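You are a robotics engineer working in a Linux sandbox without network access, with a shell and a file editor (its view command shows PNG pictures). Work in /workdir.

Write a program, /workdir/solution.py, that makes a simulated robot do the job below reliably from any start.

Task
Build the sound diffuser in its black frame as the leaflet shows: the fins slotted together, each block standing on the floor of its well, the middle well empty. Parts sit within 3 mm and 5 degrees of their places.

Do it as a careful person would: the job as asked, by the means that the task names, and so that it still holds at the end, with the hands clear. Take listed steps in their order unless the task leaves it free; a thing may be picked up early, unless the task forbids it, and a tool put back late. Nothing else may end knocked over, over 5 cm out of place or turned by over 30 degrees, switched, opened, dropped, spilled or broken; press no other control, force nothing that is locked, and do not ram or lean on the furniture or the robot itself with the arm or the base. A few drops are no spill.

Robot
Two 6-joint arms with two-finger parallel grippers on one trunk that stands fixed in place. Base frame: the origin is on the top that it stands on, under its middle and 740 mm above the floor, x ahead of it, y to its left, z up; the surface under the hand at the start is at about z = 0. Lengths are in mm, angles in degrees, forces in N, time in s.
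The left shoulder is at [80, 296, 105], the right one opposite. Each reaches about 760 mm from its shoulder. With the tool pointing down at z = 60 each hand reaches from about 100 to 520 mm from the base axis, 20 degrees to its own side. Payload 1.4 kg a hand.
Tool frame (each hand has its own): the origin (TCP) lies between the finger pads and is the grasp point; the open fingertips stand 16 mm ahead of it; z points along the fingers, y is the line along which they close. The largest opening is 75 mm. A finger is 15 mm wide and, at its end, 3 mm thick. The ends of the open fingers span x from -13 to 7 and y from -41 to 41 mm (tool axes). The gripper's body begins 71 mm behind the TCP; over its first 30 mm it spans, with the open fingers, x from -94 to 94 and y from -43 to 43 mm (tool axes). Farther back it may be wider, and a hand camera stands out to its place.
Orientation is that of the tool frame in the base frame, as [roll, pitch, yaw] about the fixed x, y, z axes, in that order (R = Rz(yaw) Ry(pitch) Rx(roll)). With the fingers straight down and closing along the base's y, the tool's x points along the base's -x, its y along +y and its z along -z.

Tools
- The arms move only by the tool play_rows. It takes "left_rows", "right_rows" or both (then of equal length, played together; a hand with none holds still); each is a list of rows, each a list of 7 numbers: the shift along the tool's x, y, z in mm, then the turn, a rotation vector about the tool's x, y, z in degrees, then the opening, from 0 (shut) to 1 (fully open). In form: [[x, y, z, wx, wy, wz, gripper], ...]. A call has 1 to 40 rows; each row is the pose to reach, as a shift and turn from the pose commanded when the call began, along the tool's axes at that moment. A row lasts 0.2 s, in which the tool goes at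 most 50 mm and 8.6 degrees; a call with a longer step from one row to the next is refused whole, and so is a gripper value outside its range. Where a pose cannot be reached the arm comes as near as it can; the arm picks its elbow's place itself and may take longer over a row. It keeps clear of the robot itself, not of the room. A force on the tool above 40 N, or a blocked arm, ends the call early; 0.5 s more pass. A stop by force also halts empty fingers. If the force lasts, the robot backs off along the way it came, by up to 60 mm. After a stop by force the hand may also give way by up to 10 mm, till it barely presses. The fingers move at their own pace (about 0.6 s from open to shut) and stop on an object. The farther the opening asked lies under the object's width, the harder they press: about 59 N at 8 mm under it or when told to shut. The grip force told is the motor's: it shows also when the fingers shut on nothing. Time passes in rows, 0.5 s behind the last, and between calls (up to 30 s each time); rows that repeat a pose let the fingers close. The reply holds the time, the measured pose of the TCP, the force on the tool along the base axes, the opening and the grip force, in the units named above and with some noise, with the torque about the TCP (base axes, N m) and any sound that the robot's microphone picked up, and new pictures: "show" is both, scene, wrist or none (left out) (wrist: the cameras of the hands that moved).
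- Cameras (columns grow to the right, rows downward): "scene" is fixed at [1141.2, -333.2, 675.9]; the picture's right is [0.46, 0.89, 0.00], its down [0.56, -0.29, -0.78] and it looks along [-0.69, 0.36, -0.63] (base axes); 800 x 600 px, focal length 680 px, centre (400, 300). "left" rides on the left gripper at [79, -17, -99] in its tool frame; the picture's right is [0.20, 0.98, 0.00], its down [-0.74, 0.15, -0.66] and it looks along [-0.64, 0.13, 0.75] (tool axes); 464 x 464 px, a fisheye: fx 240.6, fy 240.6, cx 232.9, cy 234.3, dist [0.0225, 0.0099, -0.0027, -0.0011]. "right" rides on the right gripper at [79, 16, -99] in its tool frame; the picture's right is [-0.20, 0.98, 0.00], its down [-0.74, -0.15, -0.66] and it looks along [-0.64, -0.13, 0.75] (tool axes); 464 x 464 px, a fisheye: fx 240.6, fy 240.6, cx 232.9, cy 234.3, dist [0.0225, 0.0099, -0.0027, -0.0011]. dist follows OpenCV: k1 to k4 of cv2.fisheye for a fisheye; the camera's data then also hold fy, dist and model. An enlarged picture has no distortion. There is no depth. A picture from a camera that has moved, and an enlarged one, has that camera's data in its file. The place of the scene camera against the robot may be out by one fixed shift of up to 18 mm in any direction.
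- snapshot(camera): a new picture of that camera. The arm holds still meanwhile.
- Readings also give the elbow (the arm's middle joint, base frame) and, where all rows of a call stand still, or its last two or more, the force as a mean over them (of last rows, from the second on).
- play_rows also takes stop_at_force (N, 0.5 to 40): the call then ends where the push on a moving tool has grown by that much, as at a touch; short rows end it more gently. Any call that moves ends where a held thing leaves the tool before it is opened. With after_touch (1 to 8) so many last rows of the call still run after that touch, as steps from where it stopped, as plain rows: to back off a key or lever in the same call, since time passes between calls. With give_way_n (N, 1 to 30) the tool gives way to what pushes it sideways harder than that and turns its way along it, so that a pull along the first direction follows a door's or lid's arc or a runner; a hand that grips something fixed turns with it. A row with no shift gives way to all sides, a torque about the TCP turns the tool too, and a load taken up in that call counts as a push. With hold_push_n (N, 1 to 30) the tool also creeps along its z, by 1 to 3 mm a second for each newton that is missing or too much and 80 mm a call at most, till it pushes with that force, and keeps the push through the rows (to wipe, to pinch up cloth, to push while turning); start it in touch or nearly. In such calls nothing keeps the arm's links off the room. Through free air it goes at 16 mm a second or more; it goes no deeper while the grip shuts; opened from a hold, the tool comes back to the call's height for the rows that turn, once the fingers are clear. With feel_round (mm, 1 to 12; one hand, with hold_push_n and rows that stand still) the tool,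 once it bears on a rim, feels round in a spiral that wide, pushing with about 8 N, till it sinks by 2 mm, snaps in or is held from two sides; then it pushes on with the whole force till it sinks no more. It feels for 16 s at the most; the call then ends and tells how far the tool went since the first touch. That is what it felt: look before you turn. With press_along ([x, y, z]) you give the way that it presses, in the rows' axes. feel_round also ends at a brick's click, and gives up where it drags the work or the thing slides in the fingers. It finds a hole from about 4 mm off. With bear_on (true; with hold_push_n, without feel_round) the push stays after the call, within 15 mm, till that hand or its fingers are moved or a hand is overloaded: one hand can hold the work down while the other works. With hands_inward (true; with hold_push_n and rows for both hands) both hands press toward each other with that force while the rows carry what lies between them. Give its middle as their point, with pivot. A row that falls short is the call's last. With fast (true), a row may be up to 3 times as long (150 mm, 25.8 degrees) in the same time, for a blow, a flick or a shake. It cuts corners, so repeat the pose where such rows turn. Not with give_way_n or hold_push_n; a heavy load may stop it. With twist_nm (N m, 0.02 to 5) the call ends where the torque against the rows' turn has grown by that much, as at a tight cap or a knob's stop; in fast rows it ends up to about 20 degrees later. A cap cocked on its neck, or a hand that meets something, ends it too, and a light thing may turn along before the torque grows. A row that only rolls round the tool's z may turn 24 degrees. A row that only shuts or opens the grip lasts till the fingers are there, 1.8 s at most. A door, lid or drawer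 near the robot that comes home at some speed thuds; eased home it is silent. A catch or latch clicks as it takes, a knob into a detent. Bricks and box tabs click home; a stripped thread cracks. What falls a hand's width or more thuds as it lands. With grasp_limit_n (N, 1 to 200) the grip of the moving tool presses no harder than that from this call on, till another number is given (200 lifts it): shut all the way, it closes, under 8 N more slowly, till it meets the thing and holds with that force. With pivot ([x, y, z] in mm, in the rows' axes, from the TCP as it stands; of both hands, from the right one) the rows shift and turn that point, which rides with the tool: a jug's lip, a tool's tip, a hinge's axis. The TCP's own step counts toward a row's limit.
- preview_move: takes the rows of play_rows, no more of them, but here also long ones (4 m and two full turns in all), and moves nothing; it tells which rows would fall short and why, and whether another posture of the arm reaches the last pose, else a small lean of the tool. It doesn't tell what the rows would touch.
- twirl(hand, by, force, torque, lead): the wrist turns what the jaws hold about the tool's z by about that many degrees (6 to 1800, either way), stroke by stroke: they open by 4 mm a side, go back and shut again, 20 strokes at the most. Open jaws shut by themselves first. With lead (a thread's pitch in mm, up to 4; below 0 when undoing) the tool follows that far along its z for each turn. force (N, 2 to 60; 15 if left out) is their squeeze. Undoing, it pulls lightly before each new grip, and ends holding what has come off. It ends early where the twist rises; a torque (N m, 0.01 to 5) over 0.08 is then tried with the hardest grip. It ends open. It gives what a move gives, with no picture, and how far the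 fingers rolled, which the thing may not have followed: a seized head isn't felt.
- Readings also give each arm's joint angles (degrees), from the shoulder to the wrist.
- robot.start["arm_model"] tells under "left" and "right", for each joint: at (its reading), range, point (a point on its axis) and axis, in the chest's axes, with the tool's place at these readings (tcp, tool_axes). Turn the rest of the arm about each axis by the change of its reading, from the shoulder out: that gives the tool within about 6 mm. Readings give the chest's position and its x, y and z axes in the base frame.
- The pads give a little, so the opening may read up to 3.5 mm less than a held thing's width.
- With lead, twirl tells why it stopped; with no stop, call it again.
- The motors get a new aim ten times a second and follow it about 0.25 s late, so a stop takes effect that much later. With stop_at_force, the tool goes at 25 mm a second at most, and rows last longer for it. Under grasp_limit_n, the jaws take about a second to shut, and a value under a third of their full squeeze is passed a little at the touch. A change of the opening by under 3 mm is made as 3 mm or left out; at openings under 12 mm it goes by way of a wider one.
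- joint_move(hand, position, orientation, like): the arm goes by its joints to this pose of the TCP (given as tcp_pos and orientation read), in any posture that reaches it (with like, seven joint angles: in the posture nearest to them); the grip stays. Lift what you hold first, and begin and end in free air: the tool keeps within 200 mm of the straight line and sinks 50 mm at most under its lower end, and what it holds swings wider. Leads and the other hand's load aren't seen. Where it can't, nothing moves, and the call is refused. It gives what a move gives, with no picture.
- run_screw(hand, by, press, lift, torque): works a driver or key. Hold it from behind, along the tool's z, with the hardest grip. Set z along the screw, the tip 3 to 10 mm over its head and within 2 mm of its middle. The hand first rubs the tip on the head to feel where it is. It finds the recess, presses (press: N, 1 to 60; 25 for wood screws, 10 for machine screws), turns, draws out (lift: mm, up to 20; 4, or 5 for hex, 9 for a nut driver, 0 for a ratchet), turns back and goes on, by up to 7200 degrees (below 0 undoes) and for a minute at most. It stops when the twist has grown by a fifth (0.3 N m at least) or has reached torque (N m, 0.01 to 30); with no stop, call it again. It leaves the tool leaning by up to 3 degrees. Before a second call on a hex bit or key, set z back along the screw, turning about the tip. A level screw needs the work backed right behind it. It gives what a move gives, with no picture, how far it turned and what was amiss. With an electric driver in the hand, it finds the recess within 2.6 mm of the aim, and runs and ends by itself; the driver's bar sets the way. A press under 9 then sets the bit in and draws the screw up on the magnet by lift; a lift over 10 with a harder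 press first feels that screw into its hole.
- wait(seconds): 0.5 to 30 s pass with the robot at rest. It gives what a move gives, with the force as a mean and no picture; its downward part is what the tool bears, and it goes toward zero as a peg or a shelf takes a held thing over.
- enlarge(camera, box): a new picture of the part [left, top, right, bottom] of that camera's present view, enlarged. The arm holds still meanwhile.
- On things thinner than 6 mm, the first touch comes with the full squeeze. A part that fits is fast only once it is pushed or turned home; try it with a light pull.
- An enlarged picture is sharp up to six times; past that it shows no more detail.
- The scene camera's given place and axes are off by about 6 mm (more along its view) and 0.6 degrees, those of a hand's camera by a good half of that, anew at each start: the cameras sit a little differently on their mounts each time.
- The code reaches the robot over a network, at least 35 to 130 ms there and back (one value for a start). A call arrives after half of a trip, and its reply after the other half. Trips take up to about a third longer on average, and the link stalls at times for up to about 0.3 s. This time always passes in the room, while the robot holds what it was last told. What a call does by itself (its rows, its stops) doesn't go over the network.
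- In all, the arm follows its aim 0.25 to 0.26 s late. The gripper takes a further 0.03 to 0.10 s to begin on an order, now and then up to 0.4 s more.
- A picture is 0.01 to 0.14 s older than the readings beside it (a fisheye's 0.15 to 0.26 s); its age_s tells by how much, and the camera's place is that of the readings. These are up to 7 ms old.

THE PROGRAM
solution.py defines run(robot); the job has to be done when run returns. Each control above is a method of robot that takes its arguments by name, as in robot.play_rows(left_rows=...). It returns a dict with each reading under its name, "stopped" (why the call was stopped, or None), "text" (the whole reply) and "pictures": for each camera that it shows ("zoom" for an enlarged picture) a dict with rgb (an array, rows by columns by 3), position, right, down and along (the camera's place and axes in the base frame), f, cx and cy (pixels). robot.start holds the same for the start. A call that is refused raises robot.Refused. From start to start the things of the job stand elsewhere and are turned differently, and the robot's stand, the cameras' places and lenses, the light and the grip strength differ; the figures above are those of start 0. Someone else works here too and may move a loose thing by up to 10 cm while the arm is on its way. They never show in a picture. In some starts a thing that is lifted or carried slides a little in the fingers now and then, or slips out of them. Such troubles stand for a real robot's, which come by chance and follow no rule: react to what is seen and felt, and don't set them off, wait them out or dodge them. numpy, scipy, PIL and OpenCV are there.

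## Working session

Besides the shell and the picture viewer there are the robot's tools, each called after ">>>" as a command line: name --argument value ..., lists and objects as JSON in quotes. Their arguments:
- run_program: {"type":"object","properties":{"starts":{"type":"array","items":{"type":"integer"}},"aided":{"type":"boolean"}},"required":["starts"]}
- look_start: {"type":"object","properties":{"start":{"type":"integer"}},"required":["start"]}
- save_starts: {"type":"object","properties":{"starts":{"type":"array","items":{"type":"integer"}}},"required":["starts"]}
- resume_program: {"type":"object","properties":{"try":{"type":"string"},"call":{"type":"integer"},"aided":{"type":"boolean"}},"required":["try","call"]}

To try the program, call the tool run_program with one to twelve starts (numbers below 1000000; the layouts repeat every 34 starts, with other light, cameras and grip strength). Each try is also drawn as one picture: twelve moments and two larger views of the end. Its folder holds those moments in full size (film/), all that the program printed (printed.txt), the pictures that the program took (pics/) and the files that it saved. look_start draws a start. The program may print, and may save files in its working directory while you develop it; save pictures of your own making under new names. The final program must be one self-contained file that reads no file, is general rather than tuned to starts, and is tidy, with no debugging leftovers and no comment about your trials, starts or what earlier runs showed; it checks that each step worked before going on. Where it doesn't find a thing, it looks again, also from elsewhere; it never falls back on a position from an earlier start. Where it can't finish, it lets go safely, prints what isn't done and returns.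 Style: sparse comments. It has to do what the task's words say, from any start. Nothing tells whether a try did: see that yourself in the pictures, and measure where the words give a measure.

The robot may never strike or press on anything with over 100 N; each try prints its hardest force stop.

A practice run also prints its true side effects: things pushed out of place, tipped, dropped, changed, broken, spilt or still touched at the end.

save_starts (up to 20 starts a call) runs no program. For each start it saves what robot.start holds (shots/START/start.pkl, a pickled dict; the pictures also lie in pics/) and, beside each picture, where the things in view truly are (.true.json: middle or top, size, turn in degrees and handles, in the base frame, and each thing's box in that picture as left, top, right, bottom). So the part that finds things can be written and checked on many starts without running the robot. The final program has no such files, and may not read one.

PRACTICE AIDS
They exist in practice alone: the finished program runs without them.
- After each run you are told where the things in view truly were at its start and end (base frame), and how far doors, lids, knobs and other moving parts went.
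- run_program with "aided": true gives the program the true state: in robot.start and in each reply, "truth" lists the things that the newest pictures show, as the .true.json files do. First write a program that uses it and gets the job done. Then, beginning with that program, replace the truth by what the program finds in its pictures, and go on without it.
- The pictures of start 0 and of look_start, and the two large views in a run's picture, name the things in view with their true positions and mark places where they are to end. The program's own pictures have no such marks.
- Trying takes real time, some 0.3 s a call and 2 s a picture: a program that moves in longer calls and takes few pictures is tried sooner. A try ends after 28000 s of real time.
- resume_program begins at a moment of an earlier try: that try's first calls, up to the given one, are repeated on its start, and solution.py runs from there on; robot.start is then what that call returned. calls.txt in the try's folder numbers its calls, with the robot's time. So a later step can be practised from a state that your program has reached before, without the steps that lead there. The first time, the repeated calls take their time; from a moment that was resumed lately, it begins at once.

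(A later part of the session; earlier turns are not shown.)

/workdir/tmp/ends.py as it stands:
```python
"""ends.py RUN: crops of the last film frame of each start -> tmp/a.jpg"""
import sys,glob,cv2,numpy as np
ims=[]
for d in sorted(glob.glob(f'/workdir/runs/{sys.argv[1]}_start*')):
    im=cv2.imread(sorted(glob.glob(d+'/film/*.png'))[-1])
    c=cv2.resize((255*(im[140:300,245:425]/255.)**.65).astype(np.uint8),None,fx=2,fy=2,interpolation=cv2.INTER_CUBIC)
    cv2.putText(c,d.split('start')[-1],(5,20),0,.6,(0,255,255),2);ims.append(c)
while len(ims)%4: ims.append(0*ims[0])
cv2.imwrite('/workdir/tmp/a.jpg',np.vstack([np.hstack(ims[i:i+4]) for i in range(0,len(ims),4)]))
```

```bash
cd /workdir && sed -n 322,372p src/job.py; cat src/arm.py
```

```text
        def merit(T):
            free = min(room([T], body, others, False), room([np.eye(4)], cloud, [Thing(block.kind, T)], False) + 20)
            return min(free, 45) - abs(radius_of(T) - 300) / 40

        return sorted((T for T in spots if 200 < radius_of(T) < 570), key=merit, reverse=True)[:60:4]

    def put_block(self, block, T):
        self.arm.travel(self.carry(block, raised(T, 25)), 24)
        self.check_held(self.arm.look(), block)
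        self.set_down(block, T, 52)
        self.arm.lift(35)

    def set_aside(self, block, cloud=NOTHING):
        """Stand a block at a free place. One that lies and can't be stood up at once is laid where it can."""
        picks = self.pick_grips(block)
        for laid in (np.eye(4), QUARTERS[1] @ lying(block.kind)) if picks else ():
            for T in self.free_spots(block, cloud, laid):
                places = self.block_grips(block, [raised(T, 25), T], 52, 6)
                if picks.keys() & places.keys():
                    self.put_block(block, T @ self.take_block(block, picks, places))
                    return True
        return False

    def way_in(self, seat):
        """Poses of a block, seen from its seat: leaning, it dips into the well, slides against the fins there and is righted."""
        def beside(d):
            return max([HEIGHT[t.kind] for t in self.seated(*HEIGHT) if math.dist(t.T[:3, 3], seat[:3, 3] + PITCH * d) < 15] + [44])

        inner = np.r_[np.abs(seat[:2, 3]) < (1.5 * PITCH, 0.5 * PITCH), False]
        side = np.where(inner, [1 if beside(e) < beside(-e) else -1 for e in (EX, EY, EZ)], -np.sign(seat[:3, 3])) * (1, 1, 0)
        hover = max(map(beside, (EX, -EX, EY, -EY))) + 12
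        steps = ((0, -4, hover, 0), (0, -4, 42, 7), (-3.5, -4, 38, 7), (-3.5, -4, 27, 7), (5.5, 5, 27, 7), (4, 4, 22, 1.5),
                 (1, 1, 12, 0), (0, 0, -8, 0))
        return [moved(turned(np.eye(4), np.cross(EZ, side * inner), lean, side * BLOCK / 2), side * np.where(inner, a, b) + z * EZ)
                for a, b, z, lean in steps]

    def seat_block(self, block, seat, turn):
        arm, way = self.arm, self.way_in(seat)

        def at(step, shift=(0, 0, 0)):
            return self.carry(block, self.frame.place @ seat @ moved(step, shift) @ turn)

        arm.travel(within_reach(raised(at(way[0]), 15)), 28)
        for shift, yaw in (((0, 0, 0), 0), ((1.5, 1.5, -2), 1.5), ((-1.5, -1.5, -2), -1.5)):
            self.watch(block, 8)
            arm.line(at(way[0], (0, 0, -6)), at(way[1]), mm=6, learn=0)
            self.watch(block)
            arm.line(*(at(planar(0, 0, yaw) @ step, shift) for step in way[2:]), mm=2.5, learn=0)
            self.watch(block)
            if self.height_over(block, seat) < 6:
MIRROR = np.diag([1.0, -1, 1, 1])
OPEN = 75.0


class Trouble(Exception):
    """A step did not work."""


def read_pose(reply, hand='right'):
    return pose(Rotation.from_euler('xyz', reply[hand + '_orientation'], degrees=True).as_matrix(), reply[hand + '_tcp_pos'])


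def moved(T, d):
    return pose(None, d) @ T


def turned(T, axis, degrees, point):
    return pose(None, point) @ pose(rot(axis, degrees)) @ pose(None, -np.asarray(point)) @ T


def apart(A, B):
    return np.linalg.norm(A[:3, 3] - B[:3, 3]), np.linalg.norm(rotvec(A[:3, :3].T @ B[:3, :3]))


def between(A, B, mm=8.0, degrees=4.0):
    """Poses on the straight way from A to B, without A."""
    w = rotvec(B[:3, :3] @ A[:3, :3].T)
    n = math.ceil(max(*np.array(apart(A, B)) / (mm, degrees), 0.1))
    return [pose(rot(w, k / n) @ A[:3, :3], A[:3, 3] + (B[:3, 3] - A[:3, 3]) * k / n) for k in range(1, n + 1)]


def sweep(a, b, mm=28.0, degrees=5.5):
    """Postures on the way by the joints from a to b, without a."""
    n = 1
    while True:
        way = [a + (b - a) * k / n for k in range(n + 1)]
        poses = [chain(q)[0] for q in way]
        worst = np.max([np.array(apart(A, B)) / (mm, degrees) for A, B in zip(poses, poses[1:])])
        if worst <= 1:
            return way[1:]
        n = max(n + 1, int(n * worst))


def rows_for(start, poses, opening):
    steps = [inv(start) @ T for T in poses]
    return [[float(v) for v in (*S[:3, 3], *rotvec(S[:3, :3]), opening / OPEN)] for S in steps]


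def within_reach(T):
    """The pose nearest to T, leaning outward and drawn in as far as the arm needs."""
    for _ in range(60):
        q, stretch = joints(T)
        out = rot(EZ, q[0]) @ EX
        if stretch < 6:
            T = moved(T, -6 * out)
        elif q[3] > 82:
            T = turned(T, np.cross(out, EZ), 2, T[:3, 3])
        else:
            break
    return T


def rise(T, height, step=15.0):
    """Poses from T straight up to that height, leaning as the arm needs."""
    lift = max(height - T[2, 3], 0)
    return [T] + [within_reach(moved(T, (0, 0, z))) for z in np.linspace(0, lift, 1 + math.ceil(lift / step))[1:]]


def easy(poses, stretch=10.0):
    """Whether the arm reaches these poses with something to spare."""
    return all(left > stretch and (q > LOW + 6).all() and (q < HIGH - 6).all() and cramp(T, q) > 12
               for T, (q, left) in zip(poses, map(joints, poses)))


def park_left(robot):
    """Raise the idle left hand above everything on the table."""
    start = read_pose(robot.start, 'left')
    x, y, z = start[:3, 3]
    way = [joints(MIRROR @ start @ MIRROR)[0]]
    for p, tilt in (((min(x, 300), -y, z + 25), 10), ((300, -300, 320), 40), ((360, -320, 400), 55)):
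        way += sweep(way[-1], joints(within_reach(pose(tool_axes(0, tilt), p)))[0])
    robot.play_rows(left_rows=rows_for(start, [MIRROR @ chain(q)[0] @ MIRROR for q in way[1:]], OPEN))


class Arm:
    """The right arm. Friction makes each joint trail its aim, so the aim leads by what was last found."""

    def __init__(self, robot, world):
        self.robot, self.world, self.reply = robot, world, robot.start
        self.aim, self.opening = world.q.copy(), OPEN
        self.lead = np.array([[-0.25, -0.9, -0.75, -0.5, -0.45, -0.33], [0.25, 0.9, 0.4, 0.7, 0.45, 0.33]])

    @property
    def place(self):
        return self.world.hand.place

    @property
    def load(self):
        return next((t for t in self.world.things if t.parent is self.world.hand), None)

    def outline(self):
        """Balls round the hand and its load, in the tool frame."""
        load = [balls(apply(self.load.T, shell(self.load.kind)))] if self.load else []
        return np.vstack([hand_points(round(max(self.world.gap, self.opening)))] + load)

    def call(self, control, **arguments):
        try:
            self.reply = getattr(self.robot, control)(**arguments)
        except self.robot.Refused as refusal:
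            raise Trouble(str(refusal))
        self.world.follow(read_pose(self.reply))
        self.world.gap = self.reply['right_finger_gap']
        return self.reply

    def anchor(self):
        """Give the arm an absolute aim where it stands, in free air."""
        T = self.world.reading
        angles = Rotation.from_matrix(T[:3, :3]).as_euler('xyz', degrees=True)
        aim = self.world.q.copy()
        self.call('joint_move', hand='right', position=T[:3, 3].tolist(), orientation=angles.tolist())
        self.aim = aim

    def play(self, aims, **how):
        way = [self.aim]
        for q in aims:
            way += sweep(way[-1], q, 47, 8.2)
        while len(way) > 1:
            part, way = way[1:41], way[40:]
            rows = rows_for(chain(self.aim)[0], [chain(q)[0] for q in part], self.opening)
            reply = self.call('play_rows', right_rows=rows, **how)
            if reply['stopped'] or 'right hand out of reach' in reply['text']:
                self.aim = self.world.q.copy()
                raise Trouble(reply['stopped'] or 'the arm fell short')
            self.aim = part[-1]

    def run(self, way, learn=0.2, **how):
        """Bring the readings through these postures."""
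        aims, last = [], self.world.q
        slack, travel = np.clip(self.aim - last, *(1.4 * self.lead)), np.zeros(6)
        for q in way:
            step = np.where(np.abs(q - last) > 0.12, q - last, 0)
            travel = np.where(step * travel < 0, 0, travel) + step
            slack = np.where(step, self.lead[np.int32(step > 0), range(6)], slack)
            last = last + step
            aims.append(last + slack)
        for q in way[:-1]:
            self.world.pass_by(q)
        self.play(aims, **how)
        gain = learn * (np.abs(travel) > 1.5)
        self.lead[np.int32(travel > 0), range(6)] += gain * np.clip(last - self.world.q, -0.5, 0.5)

    def reaches(self, T):
        q = self.world.readings_for(T)
        return joints(T)[1] > 0 and (q > LOW).all() and (q < HIGH).all() and cramp(T, q) > 0

    def posture(self, T):
        if not self.reaches(T):
            raise Trouble('a pose is out of reach')
        return self.world.readings_for(T)

    def line(self, *poses, mm=12.0, **how):
        way, last = [], self.place
        for T in poses:
            way, last = way + between(last, T, mm), T
        self.run([self.posture(T) for T in way], **how)

    def creep(self, T):
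        """Go slowly to a pose near the end of the arm's reach, and lower the shoulder if the hand has stuck above it."""
        self.line(T, T, T, mm=3, learn=0)
        for _ in range(2):
            high = (self.place - T)[2, 3]
            if high > 2.5:
                step = np.eye(6)[1] * math.degrees(min(high - 1, 5) / math.dist(T[:2, 3], SHOULDER[:2]))
                self.play([self.aim + step * k for k in (0.33, 0.67, 1, 1)])

    def lift(self, mm):
        self.line(*rise(self.place, self.place[2, 3] + mm)[1:], mm=16, learn=0)

    def travel(self, goal, margin=16.0):
        """Go up, over and down again, as low as keeps the hand and its load clear of everything."""
        world, start, shape = self.world, self.place, self.outline()
        others = [t for t in world.things if t is not self.load]
        for least in (margin, margin / 2, 3):
            for height in np.arange(min(start[2, 3], goal[2, 3]), 420, 15):
                up, down = rise(start, height), rise(goal, height)[::-1]
                if not all(map(self.reaches, up[1:] + down)):
                    break
                over = sweep(world.readings_for(up[-1]), world.readings_for(down[0]))
                poses = [world.base @ chain(q + world.basis @ world.errors)[0] for q in over]
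                if room([up[-1]] + poses, shape, others) > least and min(map(cramp, poses, over)) > 5:
                    return self.run([self.posture(T) for T in up[1:]] + over + [self.posture(T) for T in down[1:]])
        raise Trouble('there is no free way')

    def grip(self, opening):
        self.opening = opening
        self.play([self.aim])
        return self.world.gap

    def look(self):
        self.play([self.aim], show='wrist')
        return self.world.view(self.reply['pictures']['right'])
```

```bash
cd /workdir && cat src/world.py src/space.py src/find.py
```

```text
def adjoint(T):
    return about(T[:3, 3]) @ np.kron(np.eye(2), T[:3, :3])


def planar(x, y, yaw=0.0, z=0.0):
    return pose(rot(EZ, yaw), (x, y, z))


def yaw_of(T):
    return math.degrees(math.atan2(T[1, 0], T[0, 0]))


def untwist(T):
    return np.r_[T[:3, 3], np.radians(rotvec(T[:3, :3]))]


def variances(mm, degrees):
    return np.r_[np.ones(3) * mm, np.ones(3) * np.radians(degrees)] ** 2


def level_sigmas(T, mm, degrees):
    """Sigmas, along its own axes, of a thing that may shift and turn on a level surface."""
    up = np.rint(np.abs(T[2, :3]))
    return mm * (1 - up), degrees * up


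def error_basis(q, play):
    """How far each joint truly stands from its reading: per offset, per give under weight and per backlash."""
    T, axes, points = chain(q)
    masses = [((points[1] + points[2]) / 2, 1.5), ((points[2] + points[3]) / 2, 1.0), (points[3], 0.45),
              (points[4], 0.4), (apply(T, (-44, 0, -100)), 0.7)]
    torque = [sum(m * np.cross(p - points[i], -0.00981 * EZ) @ axes[i] for p, m in masses[max(i - 1, 0):]) for i in range(6)]
    return np.hstack([np.eye(6), np.diag(torque)[:, 1:], np.diag(-play)[:, [0, 4]]])


class Thing:
    """Something rigid at T in its parent's frame, or in the base frame if it has none."""

    def __init__(self, kind, T, parent=None):
        self.kind, self.T, self.parent, self.slot = kind, T, parent, None

    @property
    def place(self):
        return self.T if self.parent is None else self.parent.place @ self.T

    def rides_on(self, other):
        return self is other or self.parent is not None and self.parent.rides_on(other)


class World:
    """A Kalman filter over the arm's errors, the hand camera's mount and the places of all things."""

    WANDER = variances(1.1, 0.22)
    BIAS = 0.3

    def __init__(self, reading, mount):
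        self.errors = np.r_[np.zeros(6), 0.03, 0.3, 0, 0, 0, 0.14, 0.07]
        self.P = np.diag(np.r_[0.01, 1.5, 2.5, 2, 1.5, 2, 0.1, 0.35, 0.5, 0.4, 0.4, 0.05, 0.05] ** 2)
        self.nodes, self.things, self.spare = [], [], []
        self.reading, self.gap = reading, 75.0
        self.q, self.play = joints(reading)[0], np.zeros(6)
        self.stand = self.add('stand', planar(*SHOULDER[:2]), None, (0, 0, 6), (0.7, 0.9, 0))
        self.flange = Thing('flange', reading, self.stand)
        self.hand = self.add('hand', np.eye(4), self.flange, 0.9, 0.18)
        self.camera = self.add('camera', mount, self.hand, (3, 3, 5), 0.3)
        self.follow(reading)

    def add(self, kind, T, parent, mm, degrees):
        thing = Thing(kind, T, parent)
        if not self.spare:
            self.spare.append(slice(len(self.P), len(self.P) + 6))
            self.P = np.pad(self.P, (0, 6))
        thing.slot = self.spare.pop()
        self.nodes.append(thing)
        if kind in SHAPES:
            self.things.append(thing)
        self.put(thing, T, parent, mm, degrees)
        return thing

    def remove(self, thing):
        self.things.remove(thing)
        self.nodes.remove(thing)
        self.spare.append(thing.slot)

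    def put(self, thing, T, parent, mm, degrees):
        """Give a thing a new place, with sigmas along its own axes."""
        thing.T, thing.parent = T, parent
        self.P[thing.slot] = self.P[:, thing.slot] = 0
        self.loosen(thing, mm, degrees)

    def leave(self, thing, T, mm, degrees):
        """The hand has left a thing on the table at T, so the thing shares the hand's error."""
        self.put(thing, T, None, 0, 0)
        share = np.diag(np.concatenate((mm, degrees)) > 0) @ adjoint(inv(T)) @ self.jacobian(self.hand)
        self.P[thing.slot] = share @ self.P
        self.P[:, thing.slot] = self.P @ share.T
        self.loosen(thing, mm, degrees)

    def loosen(self, thing, mm, degrees):
        self.P[thing.slot, thing.slot] += np.diag(variances(mm, degrees))

    def pass_by(self, q):
        self.play = np.clip(self.play + (q - self.q) / 0.14, -1, 1)
        self.q = q

    def follow(self, reading):
        """Take in a new reading of the tool's pose."""
        step = inv(self.reading) @ reading
        way = np.linalg.norm(step[:3, 3]) + 3 * np.linalg.norm(rotvec(step[:3, :3]))
        keep, s = math.exp(-way / 200 - 0.05 * min(way / 3, 1)), self.hand.slot
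        self.hand.T = twist(keep * untwist(self.hand.T))
        self.P[s] *= keep
        self.P[:, s] *= keep
        self.P[s, s] += (1 - keep ** 2) * np.diag(self.WANDER)
        self.reading = reading
        self.pass_by(joints(reading)[0])
        self.basis = error_basis(self.q, self.play)
        self.place_flange()

    def place_flange(self):
        T, axes, points = chain(self.q + self.basis @ self.errors)
        self.base = self.stand.T @ planar(*-SHOULDER[:2])
        self.flange.T = planar(*-SHOULDER[:2]) @ T
        self.arm_jacobian = adjoint(self.base) @ np.radians(np.vstack([np.cross(points, axes).T, axes.T])) @ self.basis

    def readings_for(self, T):
        """The joint readings at which the tool truly stands at T, with the backlash as it lies now."""
        keep = math.exp(-np.linalg.norm(T[:3, 3] - self.hand.place[:3, 3]) / 200)
        q = true = joints(inv(self.base) @ T @ twist(-keep * untwist(self.hand.T)))[0]
        for _ in range(2):
            q = true - error_basis(q, self.play) @ self.errors
        return q

    def jacobian(self, thing):
        J = np.zeros((6, len(self.P)))
        while thing is not None:
            if thing is self.flange:
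                J[:, :len(self.errors)] = self.arm_jacobian
            else:
                J[:, thing.slot] = adjoint(thing.place)
            thing = thing.parent
        return J

    def shift(self, x):
        self.errors = self.errors + x[:len(self.errors)]
        for node in self.nodes:
            node.T = node.T @ twist(x[node.slot])
        self.place_flange()

    def view(self, pic):
        view = View(pic)
        view.T = self.camera.place
        return view

    def bodies(self, things=None):
        return [(t.place, SHAPES[t.kind], MATERIAL[t.kind]) for t in (self.things if things is None else things)] + [
            (self.hand.place, hand_solids(self.gap, 1.0), 'hand')]

    def noise(self, view, T, solids):
        """What it does to a fit that a body's edges all lie a part of a pixel off."""
        corners = apply(T, np.concatenate([s.corners for s in solids]))
        ray = corners.mean(0) - view.T[:3, 3]
        far, size = np.linalg.norm(ray), np.linalg.norm(corners.std(0))
        mm = self.BIAS * far / view.f
        axes = np.linalg.svd(ray[None])[2].T
        return spread(pose(axes, corners.mean(0)), (mm * far / size, mm, mm), math.degrees(mm / size))

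    def fit(self, view, thing, doubt=None):
        """Fit a thing, with what rides on it, to the picture. The belief stays as it is.

        A doubt is how far the thing may have moved: mm and degrees along its own axes or, as plain numbers, on the level."""
        view.T = self.camera.place
        if doubt and np.isscalar(doubt[0]):
            doubt = level_sigmas(thing.place, *doubt)
        if thing is self.hand:
            bodies, moving = [(thing.place, tip_solids(self.gap), 'black')], [0]
        else:
            bodies = self.bodies()
            moving = [i for i, t in enumerate(self.things) if t.rides_on(thing)]
        H = self.jacobian(thing) - self.jacobian(self.camera)
        noise = self.noise(view, *bodies[moving[0]][:2])
        S = H @ self.P @ H.T + noise
        if doubt is not None:
            S = S + spread(thing.place, *doubt)
        fit = Fit(view, bodies, moving, S)
        fit.thing, fit.noise, fit.doubt = thing, noise, doubt
        return fit

    def believe(self, fit):
        thing, I = fit.thing, np.eye(6)
        if fit.doubt is not None:
            self.loosen(thing, *fit.doubt)
        seen = inv(self.camera.place) @ fit.D @ thing.place
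        blur = adjoint(fit.D @ thing.place).T @ np.linalg.inv(I + fit.info @ fit.noise)
        info, pull = blur @ fit.info @ adjoint(fit.D @ thing.place), blur @ fit.pull
        done = np.zeros(len(self.P))
        for _ in range(4):
            H = adjoint(inv(thing.place)) @ (self.jacobian(thing) - self.jacobian(self.camera))
            gain = self.P @ H.T @ np.linalg.inv(I + info @ H @ self.P @ H.T)
            miss = untwist(inv(thing.place) @ self.camera.place @ seen)
            step = gain @ (pull + info @ (miss + H @ done)) - done
            self.shift(step)
            done += step
        self.P = self.P - gain @ info @ H @ self.P
        self.P = (self.P + self.P.T) / 2

    def best_fit(self, view, thing, doubt=None, gain=0.03):
        """The doubt counts only if it makes the fit better by the gain."""
        fits = [self.fit(view, thing)] + ([self.fit(view, thing, doubt)] if doubt else [])
        return max(fits, key=lambda f: f.quality - gain * bool(f.doubt))

    def accept(self, view, fit, least):
        if fit.quality > least:
            self.believe(fit)
        view.T = self.camera.place
        return fit.quality > least

    def observe(self, view, thing, least=0.25, doubt=None, gain=0.03):
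        return self.accept(view, self.best_fit(view, thing, doubt, gain), least)

    def seek(self, view, thing, guesses, least, doubt=None):
        """Take in a thing that stands near one of these places in its parent's frame."""
        old, fits = thing.T, []
        for thing.T in guesses:
            fits.append((self.fit(view, thing, doubt), thing.T))
        fit, T = max(fits, key=lambda f: f[0].quality)
        thing.T = T if fit.quality > least else old
        # A guess comes from the picture, so it must tell nothing about the arm.
        fit.doubt = doubt and tuple(5 * np.array(d) for d in fit.doubt)
        return self.accept(view, fit, least)
def frame_bounds():
    x, y = FRAME_SIZE[0] / 2, FRAME_SIZE[1] / 2
    return [((-x, -y, 0), (x, y, FLOOR)), ((-x, -y, 0), (x, 12 - y, RIM)), ((-x, y - 12, 0), (x, y, RIM)),
            ((-x, -y, 0), (12 - x, y, RIM)), ((x - 12, -y, 0), (x, y, RIM))]


def extent(kind):
    corners = np.concatenate([s.corners for s in SHAPES[kind]])
    return corners.min(0), corners.max(0)


BOUNDS = {kind: np.array(frame_bounds() if kind == 'frame' else [extent(kind)]) for kind in SHAPES}
LEFT_ARM = np.eye(4), np.array([(-20, 235, 0), (135, 370, 400)])


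@functools.cache
def hand_points(gap):
    """Balls (x, y, z, radius) in the tool frame that outline the fingers, the hand's body and the camera."""
    points = []
    for z in (16, 11, 5, -3, -10, -18, -26, -34, -42, -50, -58, -68):
        back, thick = (np.interp(-z, (-16, -5, 18, 42, 58), v) for v in ((-5, -13, -23, -48, -94), (3, 5, 10, 18, 24)))
        points += [(x, s * y, z, 0) for x in np.linspace(back, 6, 3 - int(back / 20)) for y in (gap / 2, gap / 2 + thick) for s in (-1, 1)]
    points += [(x, y, z, 8) for x in np.linspace(-88, 2, 6) for y in np.linspace(-38, 38, 5) for z in (-76, -110, -150)
               if z == -76 or x in (-88, 2) or abs(y) == 38]
    points += [(*CAMERA, 18.5), (60, 12, -112, 12), (40, 8, -124, 12), (20, 4, -136, 12), (-44, 0, -175, 45)]
    return np.array(points, float)


@functools.cache
def shell(kind):
    """Points on the box round a thing."""
    low, high = extent(kind)
    grid = np.stack(np.meshgrid(*(np.linspace(a, b, 2 + int((b - a) / 14)) for a, b in zip(low, high))), -1).reshape(-1, 3)
    return grid[(np.isclose(grid, low) | np.isclose(grid, high)).any(1)]


def balls(points):
    return np.pad(points, ((0, 0), (0, 1)))


def swept(poses, shape):
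    return np.vstack([np.column_stack([apply(T, shape[:, :3]), shape[:, 3]]) for T in poses] or [shape[:0]])


def room(poses, shape, things, table=True):
    """The least distance between a shape of balls, taken through these poses, and the things, the trunk or the table."""
    cloud = swept(poses, shape)
    P, radius = cloud[:, :3], cloud[:, 3]
    least = (np.hypot(P[:, 0], P[:, 1]) - np.interp(P[:, 2], (45, 52, 95, 110), (46, 32, 32, 16)) - radius).min(initial=100)
    if table:
        least = (P[:, 2] - radius).min(initial=least)
    for T, (low, high) in [LEFT_ARM] + [(t.place, b) for t in things for b in BOUNDS[t.kind]]:
        over = np.abs(apply(inv(T), P) - (low + high) / 2) - (high - low) / 2
        least = (np.linalg.norm(np.maximum(over, 0), axis=1) + np.minimum(over.max(1), 0) - radius).min(initial=least)
    return least
BOX_EDGES = np.array([s for s in np.ndindex(3, 3, 3) if s.count(1) == 1]) - 1


def covered(view, bodies):
    """Which pixels show one of these bodies."""
    w, h = view.size // 3
    uv = (np.stack(np.meshgrid(np.arange(w), np.arange(h)), -1).reshape(-1, 2) + 0.5) * view.size / (w, h) - 0.5
    hit = cast(view.T[:3, 3], view.rays(uv), bodies)[0][:, 0] >= 0
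    mask = np.float32(hit | ~view.shows(uv, 0)).reshape(h, w)
    return cv2.resize(mask, tuple(view.size)) > 0.4


def likeness(view):
    """For each material, how likely each pixel shows it. Tones count from the table's, the bluest thing in sight."""
    tone = tones(view.rgb)
    lit = tone[tone[..., 0] > 3.8]
    tone = tone - np.median(lit[lit[:, 1] < np.percentile(lit[:, 1], 8) + 0.08], 0)
    odds = {m: np.exp(-0.5 * (((tone - t) / (0.38, 0.07 + 0.07 * t[1], 0.035 + 0.12 * abs(t[2]))) ** 2).sum(2))
            for m, t in TONE.items()}
    total = sum(odds.values()) + 0.01
    return {m: np.float32(odd / total) for m, odd in odds.items()}


def lookup(view, image, P):
    uv = np.rint(view.project(P)).astype(int)
    return image[np.clip(uv[..., 1], 0, image.shape[0] - 1), np.clip(uv[..., 0], 0, image.shape[1] - 1)]


def fill_score(view, like, axes, centres, half, band):
    """How well boxes with these axes and centres fill an outline of their colour."""
    points = BOX_EDGES[:, None] + (BOX_EDGES == 0)[:, None] * np.array([-0.75, -0.25, 0.25, 0.75])[:, None]
    outline = ((view.T[:3, 3] - centres)[:, None] @ axes * BOX_EDGES > half).sum(2) == 1
    inner, outer = (lookup(view, like, centres[:, None, None] + (points * h) @ axes.swapaxes(1, 2)[:, None]).mean(2)
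                    for h in (np.maximum(half - band, 0), half + band))
    return ((inner - 0.7 * outer) * outline).sum(1) / np.maximum(outline.sum(1), 1)


def spot(view, like, hidden, size, band, area):
    """Scores and poses on the table where a box of this size fills an outline of its colour."""
    half = np.array(size) / 2
    like = np.where(hidden, np.float32(0.4), like)
    centres = np.array([(x, y, half[2]) for x in np.arange(*area[:2], band) for y in np.arange(*area[2:], band)])
    centres = centres[view.shows(view.project(centres)) & (lookup(view, cv2.blur(like * ~hidden, (5, 5)), centres) > 0.35)]
    found = []
    for yaw in np.arange(0, 90 if size[0] == size[1] else 180, 90 / math.ceil(max(half[:2]) * 1.6 / band)):
        score = fill_score(view, like, rot(EZ, yaw)[None], centres, half, band)
        found += [(s, *c[:2], yaw) for s, c in zip(score, centres) if s > 0.25]
    best = []
    for f in sorted(found, reverse=True):
        if all(math.dist(f[1:3], b[1:3]) > max(min(half[:2]), 15) for b in best):
            best.append(f)
    return [(score, planar(x, y, yaw)) for score, x, y, yaw in best]


def spot_tumbled(sights, size, area):
    """The score and pose of a box that may lie anyhow, from several views, each with the likeness of its colour."""
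    rng, half = np.random.default_rng(0), np.array(size) / 2
    grid = np.mgrid[area[0]:area[1]:8, area[2]:area[3]:8, 16:150:8].reshape(3, -1).T
    votes = sum(lookup(view, cv2.blur(like, (9, 9)), grid) for view, like in sights)
    centres = np.repeat(grid[np.argsort(-votes)[:300]], 12, 0)
    turns = Rotation.from_quat(rng.standard_normal((len(centres), 4)))
    for step in (10, 8, 6, 5, 4, 3, 2, 1.5, 1, 0):
        score = np.mean([fill_score(view, like, turns.as_matrix(), centres, half, max(step, 3.5)) for view, like in sights], 0)
        best = np.repeat(np.argsort(-score)[:100], 15)
        centres = centres[best] + rng.normal(0, step / 2, (len(best), 3))
        turns = Rotation.from_rotvec(rng.normal(0, step / 40, (len(best), 3))) * turns[best]
    return score.max(), pose(turns[0].as_matrix(), centres[0]) @ planar(0, 0, 0, -half[2])


def spot_leaflet(view, like):
    """The score and pose of the leaning leaflet, by the white border along its foot and up its sides."""
    lean = pose(rot(EX, -30))
    border = np.array([(x, 0, 0, 0, 0, 1) for x in range(-180, 181, 40)] + [(210 * s, 0, z, -s, 0, 0) for s in (-1, 1) for z in (15, 35, 55)])
    feet = np.array([(x, y, 0) for x in range(400, 850, 6) for y in range(0, 300, 4)])
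    best = []
    for yaw in range(-40, 41, 2):
        inner, outer = (lookup(view, like, feet[:, None] + apply(planar(0, 0, yaw) @ lean, border[:, :3] + d * border[:, 3:])) for d in (5, -6))
        score = (inner - outer).mean(1)
        best.append((score.max(), planar(*feet[score.argmax(), :2], yaw) @ lean))
    return max(best, key=lambda b: b[0])
```

```bash
cd /workdir && cat src/kin.py src/shapes.py; python tmp/ends.py 039
```

```text
import collections
import contextlib
import functools
import itertools
import math

import cv2
import numpy as np
from scipy.spatial import ConvexHull
from scipy.spatial.transform import Rotation

EX, EY, EZ = np.eye(3)


def rot(axis, degrees):
    return cv2.Rodrigues(np.asarray(axis, float) * math.radians(degrees))[0]


def pose(R=None, p=(0, 0, 0)):
    T = np.eye(4)
    if R is not None:
        T[:3, :3] = R
    T[:3, 3] = p
    return T


def inv(T):
    return pose(T[:3, :3].T, -T[:3, :3].T @ T[:3, 3])


def apply(T, P):
    return np.asarray(P, float) @ T[:3, :3].T + T[:3, 3]


def rotvec(R):
    return np.degrees(Rotation.from_matrix(R).as_rotvec())


def tool_axes(heading, tilt):
    """Fingers leaning by tilt from straight down toward heading, closing on a level line."""
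    return rot(EZ, heading) @ rot(EY, -tilt) @ np.diag([-1.0, 1.0, -1.0])


SHOULDER, CAMERA = np.array([60.0, -300, 105]), (79.0, 16.0, -99.0)
LOW = np.array([-148, -88, 14, -88, 2, -118.0])
HIGH = np.array([173, 118, 170, 88, 178, 118.0])


def joints(T):
    """The right arm's joint angles for a tool pose, and the stretch (mm) left in it."""
    x, z = T[:3, 0], T[:3, 2]
    w = T[:3, 3] - 166.3 * z - 44 * x - SHOULDER
    az = math.atan2(w[1], w[0])
    er = np.array([math.cos(az), math.sin(az), 0])
    et = np.array([-er[1], er[0], 0])
    lean = math.atan2(z @ er, -z[2])
    r = math.hypot(w[0], w[1]) - 20 - 74 * math.sin(lean)
    h = w[2] + 74 * math.cos(lean)
    d = math.hypot(r, h)
    a, b = 264.0, 252.24
    bend = math.acos(np.clip((d * d - a * a - b * b) / (2 * a * b), -1, 1))
    q2 = math.degrees(math.atan2(r, h) - math.atan2(b * math.sin(bend), a + b * math.cos(bend)))
    q3 = math.degrees(bend) + 13.76
    q4 = 180 - math.degrees(lean) - q2 - q3
    q5 = 90 - math.degrees(math.asin(np.clip(z @ et, -1, 1)))
    x0 = -(math.cos(lean) * er + math.sin(lean) * EZ)
    q6 = math.degrees(math.atan2(np.cross(x0, x) @ z, x0 @ x))
    return np.array([math.degrees(az), q2, q3, q4, q5, q6]), a + b - d


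def cramp(T, q):
    """How far the hand and its camera are from meeting the arm's own shoulder."""
    out = rot(EZ, q[0]) @ EX
    upper = math.sin(math.radians(q[1])) * out + math.cos(math.radians(q[1])) * EZ
    camera = apply(T, CAMERA) - SHOULDER - 20 * out
    radius = math.dist(T[:2, 3], SHOULDER[:2])
    return min(np.linalg.norm(camera - max(camera @ upper, 0) * upper) - 67, radius - 120, max(3 * (145 - q[2]), radius - 190))


def chain(q):
    """The right arm at these angles: the tool's pose, and each joint's axis and a point on it."""
    points = np.array([(60, -300, 64), (80, -300, 105), (80, -300, 369), (325, -300, 429), (325, -300, 355), (325, -300, 355.0)])
    axes = np.array([EZ, EY, EY, EY, -EX, -EZ])
    T = np.eye(4)
    for i, turn in enumerate(np.asarray(q) - (0, 0, 90, 90, 90, 0)):
        points[i], axes[i] = apply(T, points[i]), T[:3, :3] @ axes[i]
        T = pose(None, points[i]) @ pose(rot(axes[i], turn)) @ pose(None, -points[i]) @ T
    return T @ pose(tool_axes(0, 0), (281, -300, 188.7)), axes, points
PITCH, FLOOR, RIM, FIN_HEIGHT, BLOCK = 41.0, 18.0, 36.0, 34.0, 36.0
FRAME_SIZE = (225.0, 143.0)
RACK_SIZE = (100.0, 230.0)
RACK_FLOOR, RACK_TOP = 5.0, 14.0
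HEIGHT = {'maple': 50.0, 'bamboo': 68.0, 'padauk': 86.0, 'walnut': 104.0}
LENGTH = {'long': 210.0, 'short': 128.0}
TONE = {'table': (0, 0, 0), 'black': (-0.75, 0.27, -0.01), 'fin': (-0.23, 0.84, 0.07), 'maple': (0.2, 0.53, 0.04),
        'bamboo': (-0.25, 1.37, 0.26), 'padauk': (-0.55, 1.35, -0.23), 'walnut': (-0.78, 0.8, -0.03),
        'paper': (0.45, 0.3, 0.0)}
MATERIALS = list(TONE) + ['hand']


class Solid:
    """A convex body: its corners, its face planes (n.p <= d) and its edges."""

    def __init__(self, corners):
        self.corners = np.array(corners, float)
        eq = np.unique(np.round(ConvexHull(self.corners).equations, 6), axis=0)
        self.n, self.d = eq[:, :3], -eq[:, 3]
        on = (np.abs(self.corners @ self.n.T - self.d) < 1e-3).astype(int)
        i, j = np.nonzero(np.triu(on @ on.T >= 2, 1))
        self.edges = np.stack([self.corners[i], self.corners[j]], 1)


def box(xs, ys, zs):
    return Solid([(x, y, z) for x in xs for y in ys for z in zs])


def tooth(a, b, foot, end, across, along_x=True, cut=(1.5, 1.5)):
    """A strip from a to b whose free end has chamfered corners."""
    back = math.copysign(1, foot - end)
    outline = {(a, foot), (b, foot), (a, end + back * cut[0]), (a + cut[0], end),
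               (b, end + back * cut[1]), (b - cut[1], end)}
    return Solid([(u, v, z) if along_x else (v, u, z) for u, z in outline for v in across])


def spans(half, wells, slot=4.5):
    """The stretches between the slots of a row of wells."""
    cuts = [(i - (wells - 2) / 2) * PITCH for i in range(wells - 1)]
    return list(zip([-half] + [c + slot / 2 for c in cuts], [c - slot / 2 for c in cuts] + [half]))


def frame_solids():
    x, y = FRAME_SIZE[0] / 2, FRAME_SIZE[1] / 2
    solids = [box((-x, x), (-y, y), (0, FLOOR))]
    for s in (-1, 1):
        solids += [box((-x, x), (s * (y - 7), s * y), (FLOOR, RIM)), box((s * (x - 7), s * x), (7 - y, y - 7), (FLOOR, RIM))]
        solids += [tooth(a, b, FLOOR, RIM, (s * (y - 12), s * (y - 7))) for a, b in spans(x - 7, 5)]
        solids += [tooth(a, b, FLOOR, RIM, (s * (x - 12), s * (x - 7)), False) for a, b in spans(y - 12, 3)]
    return solids


def fin_solids(kind):
    half, mid = LENGTH[kind] / 2, FIN_HEIGHT / 2
    wells, spine, end = (5, 0, FIN_HEIGHT) if kind == 'long' else (3, FIN_HEIGHT, 0)
    return [box((-half, half), (-2, 2), (spine, mid))] + [tooth(a, b, mid, end, (-2, 2)) for a, b in spans(half, wells)]


RACK_SLOTS = [(k - 2.5) * 38.0 for k in range(6)]


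def rack_solids():
    x, y = RACK_SIZE[0] / 2, RACK_SIZE[1] / 2
    bars = zip([-y] + [s + 2.5 for s in RACK_SLOTS], [s - 2.5 for s in RACK_SLOTS] + [y])
    return [box((-x, x), (-y, y), (0, RACK_FLOOR))] + [box((-x, x), ys, (RACK_FLOOR, RACK_TOP)) for ys in bars]


def hand_solids(gap, grow=0.0):
    """Fingers and body in the tool frame."""
    solids = [box((-96 - grow, 10 + grow), (-46 - grow, 46 + grow), (-170, -66 + grow))]
    for s in (-1, 1):
        for levels in (((16, -5, 3), (5, -13, 5), (-18, -23, 10)), ((-18, -23, 10), (-42, -48, 18)),
                       ((-42, -48, 18), (-58, -94, 24), (-71, -94, 24))):
            solids.append(Solid([(x, s * y, z + grow * (z > 10)) for z, back, thick in levels
                                 for x in (back - grow, 7 + grow) for y in (gap / 2 - grow, gap / 2 + thick + grow)]))
    return solids


def tip_solids(gap):
    return [Solid([(x, s * (gap / 2 + y), z) for z, back, thick in ((16, -5, 2.75), (-6, -24, 6.65))
                   for x in (back, 6) for y in (0, thick)]) for s in (-1, 1)]


SHAPES = {'frame': frame_solids(), 'rack': rack_solids(), 'long': fin_solids('long'), 'short': fin_solids('short'),
          'leaflet': [box((-210, 210), (0, 4), (0, 297))], **{kind: [box((-18, 18), (-18, 18), (0, h))] for kind, h in HEIGHT.items()}}
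MATERIAL = {'frame': 'black', 'rack': 'fin', 'long': 'fin', 'short': 'fin', 'leaflet': 'paper', **{kind: kind for kind in HEIGHT}}
```

View /workdir/tmp/a.jpg

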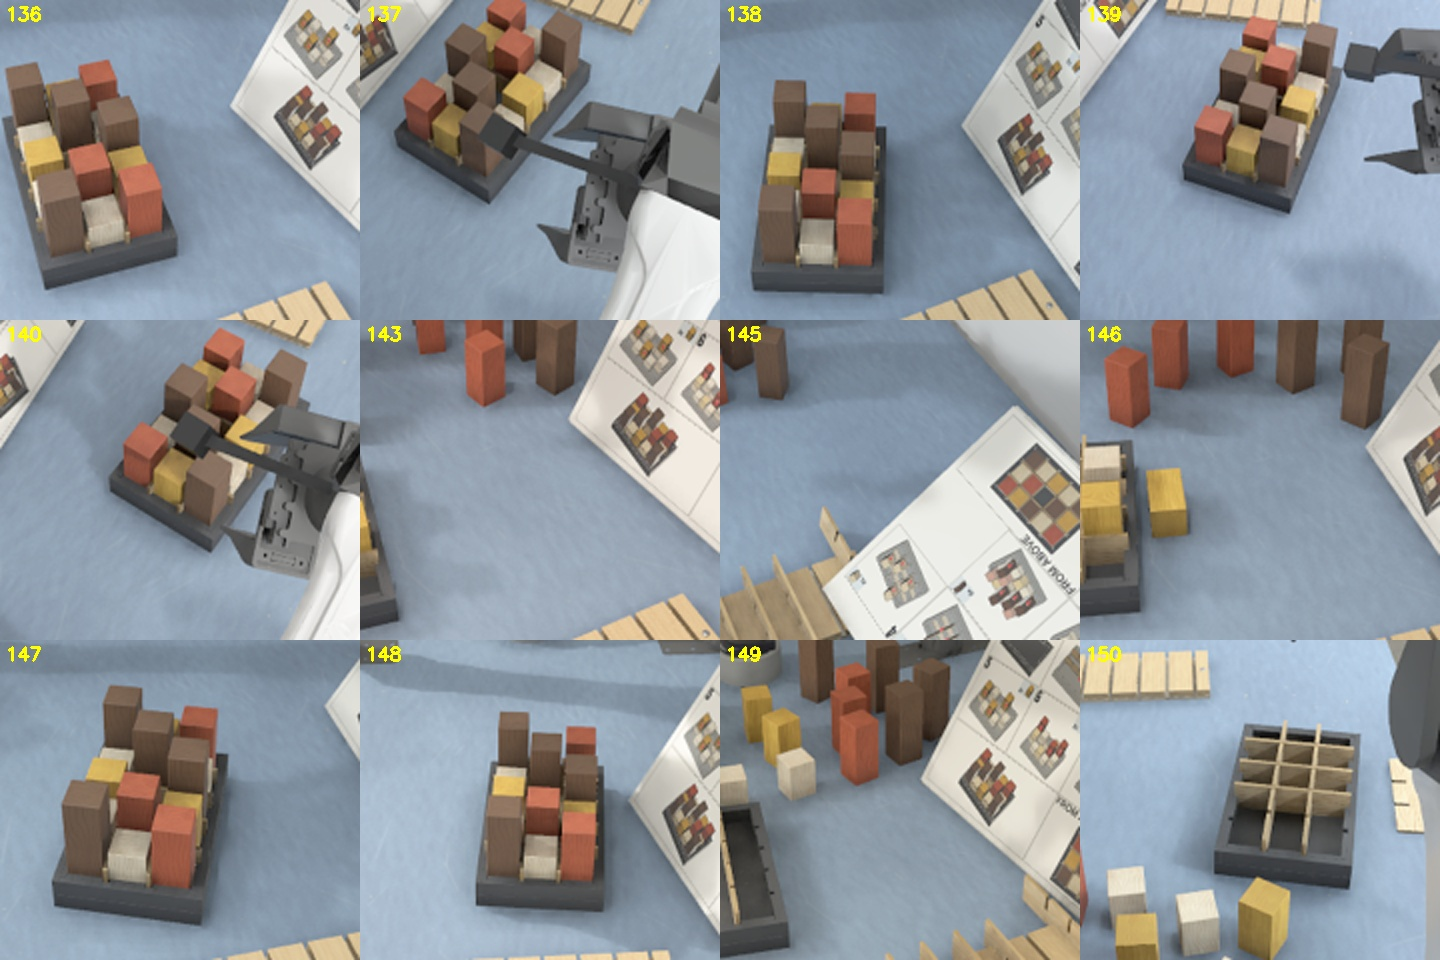

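```bash
cd /workdir && sed -n 312,326p src/job.py; cat tmp/ctx.sh; ls runs/039_start143 | grep -v '^v' | tr '\n' ' '; grep -n '===\|!!!' runs/039_start143/log.txt | cut -c1-200 | sed -n 30,120p
```

```text
        self.shut_on(BLOCK)
        self.attach(block)
        arm.lift(25)
        return places[tilt][1] @ inv(picks[tilt][1])

    def free_spots(self, block, cloud, laid):
        """Places for a block on the table, outside that cloud, the roomiest first."""
        others, body = self.others(block), balls(shell(block.kind))
        spots = [planar(x, y, bearing((x, y))) @ laid
                 for x in range(150, 700, 15) for y in np.arange((self.rack.place @ STAND)[1, 3], 150, 15)]

        def merit(T):
            free = min(room([T], body, others, False), room([np.eye(4)], cloud, [Thing(block.kind, T)], False) + 20)
            return min(free, 45) - abs(radius_of(T) - 300) / 40

#!/bin/bash
# ctx.sh run [n]: n log lines before each trouble
grep -v "^ *File\|^    [a-z~^]\|^  *[~^]\|^$\|^Trace\|^During" /workdir/runs/$1/log.txt | grep -B${2:-8} "!!!" | cut -c1-170 | sed 's/  */ /g'
calls.txt film film.png log.txt pics printed.txt replies.pkl solution.py state009.pkl state051.pkl state079.pkl state102.pkl state129.pkl state163.pkl state190.pkl state205.pkl state207.pkl state217.pkl state232.pkl state247.pkl state262.pkl state277.pkl state292.pkl state298.pkl state309.pkl state333.pkl state343.pkl state372.pkl state382.pkl state411.pkl state421.pkl state450.pkl state460.pkl state489.pkl state499.pkl state528.pkl state538.pkl 374:=== fill_grooves short [-20.5   0.   18. ]
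375:=== draw_fin ('short', array([777.22, -29.75,   5.  ]))
389:=== stand_fin ('short', array([734.5 , -32.62,  55.6 ])) [ 505.03 -338.36    0.  ]
394:=== grip_middle ('short', array([ 506.43, -339.67,    0.  ])) [-20.5   0.   18. ]
459:=== release ('short', array([ 480.38, -209.43,   20.11])) [-20.5   0.   18. ]
470:=== saved 163 in
471:=== fill_grooves short [-61.5   0.   18. ]
472:=== draw_fin ('short', array([776.63,   8.  ,   5.  ]))
485:=== stand_fin ('short', array([713.23,   5.39,  62.08])) [ 504.3  -338.05    0.  ]
490:=== grip_middle ('short', array([ 508.84, -338.45,    0.  ])) [-61.5   0.   18. ]
531:=== release ('short', array([ 440.1 , -203.23,   19.32])) [-61.5   0.   18. ]
542:=== saved 190 in
543:=== fill_well maple [82.  0. 18.]
576:=== release ('maple', array([ 583.78, -225.7 ,   17.42])) [82.  0. 18.]
587:=== saved 205 in
588:=== fill_well maple [ 41. -41.  18.]
593:!!! TROUBLE Trouble('a maple part is not where it was') work:1595 g:1731 fill_well:1387 take_block:1292 check_part:1218
594:=== saved 207 trouble
652:=== survey missing [] not upright [] frame [ 501.51 -211.44]
653:=== saved 217 survey
654:=== fill_well maple [ 41. -41.  18.]
687:=== release ('maple', array([ 536.27, -258.07,   18.57])) [ 41. -41.  18.]
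698:=== saved 232 in
699:=== fill_well maple [-41.  41.  18.]
732:=== release ('maple', array([ 466.57, -165.14,   17.57])) [-41.  41.  18.]
743:=== saved 247 in
744:=== fill_well maple [-41. -41.  18.]
777:=== release ('maple', array([ 454.53, -244.95,   16.58])) [-41. -41.  18.]
788:=== saved 262 in
789:=== fill_well bamboo [41. 41. 18.]
822:=== release ('bamboo', array([ 548.59, -177.74,   17.63])) [41. 41. 18.]
833:=== saved 277 in
834:=== fill_well bamboo [  0. -41.  18.]
867:=== release ('bamboo', array([ 494.8 , -251.86,   16.54])) [  0. -41.  18.]
878:=== saved 292 in
879:=== fill_well bamboo [-82.   0.  18.]
890:!!! TROUBLE Trouble('stopped in row 4 (right hand): the held thing left the tool; the commanded pose is now the measured one') fill_well:1387 seat_block:1348 travel:971 run:928 play:913
891:=== saved 298 trouble
935:=== survey missing [] not upright [('bamboo', array([ 293.15, -130.78,   18.  ]))] frame [ 500.41 -211.24]
936:=== saved 309 survey
937:=== fill_well bamboo [-82.   0.  18.]
1020:!!! TROUBLE Trouble('a bamboo block does not go in') finish:1621 work:1595 g:1731 fill_well:1387 seat_block:1358
1021:=== saved 333 trouble
1058:=== survey missing [] not upright [('bamboo', array([527.11, -88.02, 240.78]))] frame [ 500.74 -211.35]
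1059:=== saved 343 survey
1060:=== put_down ('bamboo', array([527.11, -88.02, 240.78]))
1061:=== put_block ('bamboo', array([527.11, -88.02, 240.78])) [ 315.   -143.34   68.  ]
1071:=== fill_well bamboo [-82.   0.  18.]
1154:!!! TROUBLE Trouble('a bamboo block does not go in') finish:1621 work:1595 g:1731 fill_well:1387 seat_block:1358
1155:=== saved 372 trouble
1192:=== survey missing [] not upright [('bamboo', array([520.71, -91.12, 247.24]))] frame [ 500.57 -211.43]
1193:=== saved 382 survey
1194:=== put_down ('bamboo', array([520.71, -91.12, 247.24]))
1195:=== put_block ('bamboo', array([520.71, -91.12, 247.24])) [ 315.   -143.45   68.  ]
1205:=== fill_well bamboo [-82.   0.  18.]
1288:!!! TROUBLE Trouble('a bamboo block does not go in') finish:1621 work:1595 g:1731 fill_well:1387 seat_block:1358
1289:=== saved 411 trouble
1326:=== survey missing [] not upright [('bamboo', array([522.72, -87.82, 245.73]))] frame [ 500.62 -211.33]
1327:=== saved 421 survey
1328:=== put_down ('bamboo', array([522.72, -87.82, 245.73]))
1329:=== put_block ('bamboo', array([522.72, -87.82, 245.73])) [ 315.   -143.56   68.  ]
1339:=== fill_well bamboo [-82.   0.  18.]
1422:!!! TROUBLE Trouble('a bamboo block does not go in') finish:1621 work:1595 g:1731 fill_well:1387 seat_block:1358
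1423:=== saved 450 trouble
1460:=== survey missing [] not upright [('bamboo', array([520.68, -87.9 , 246.89]))] frame [ 500.7  -211.35]
1461:=== saved 460 survey
1462:=== put_down ('bamboo', array([520.68, -87.9 , 246.89]))
1463:=== put_block ('bamboo', array([520.68, -87.9 , 246.89])) [ 315.   -143.62   68.  ]
1473:=== fill_well bamboo [-82.   0.  18.]
1556:!!! TROUBLE Trouble('a bamboo block does not go in') finish:1621 work:1595 g:1731 fill_well:1387 seat_block:1358
1557:=== saved 489 trouble
1594:=== survey missing [] not upright [('bamboo', array([521.19, -83.5 , 248.24]))] frame [ 500.8 -211.3]
1595:=== saved 499 survey
1596:=== put_down ('bamboo', array([521.19, -83.5 , 248.24]))
1597:=== put_block ('bamboo', array([521.19, -83.5 , 248.24])) [ 315.   -143.66   68.  ]
1607:=== fill_well bamboo [-82.   0.  18.]
1690:!!! TROUBLE Trouble('a bamboo block does not go in') finish:1621 work:1595 g:1731 fill_well:1387 seat_block:1358
1691:=== saved 528 trouble
1728:=== survey missing [] not upright [('bamboo', array([519.19, -86.91, 255.6 ]))] frame [ 500.96 -211.48]
1729:=== saved 538 survey
1730:=== put_down ('bamboo', array([519.19, -86.91, 255.6 ]))
1731:=== put_block ('bamboo', array([519.19, -86.91, 255.6 ])) [ 315.   -143.72   68.  ]
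1741:=== fill_well bamboo [-82.   0.  18.]
1824:!!! TROUBLE Trouble('a bamboo block does not go in') finish:1621 work:1595 g:1731 fill_well:1387 seat_block:1358
1825:=== put_down ('bamboo', array([ 416.13, -199.66,  140.62]))
1826:=== put_block ('bamboo', array([ 416.13, -199.66,  140.62])) [ 315.   -143.73   68.  ]
1839:=== Not done. Parts still to be placed: 1 bamboo, 3 padauk, 4 walnut
```

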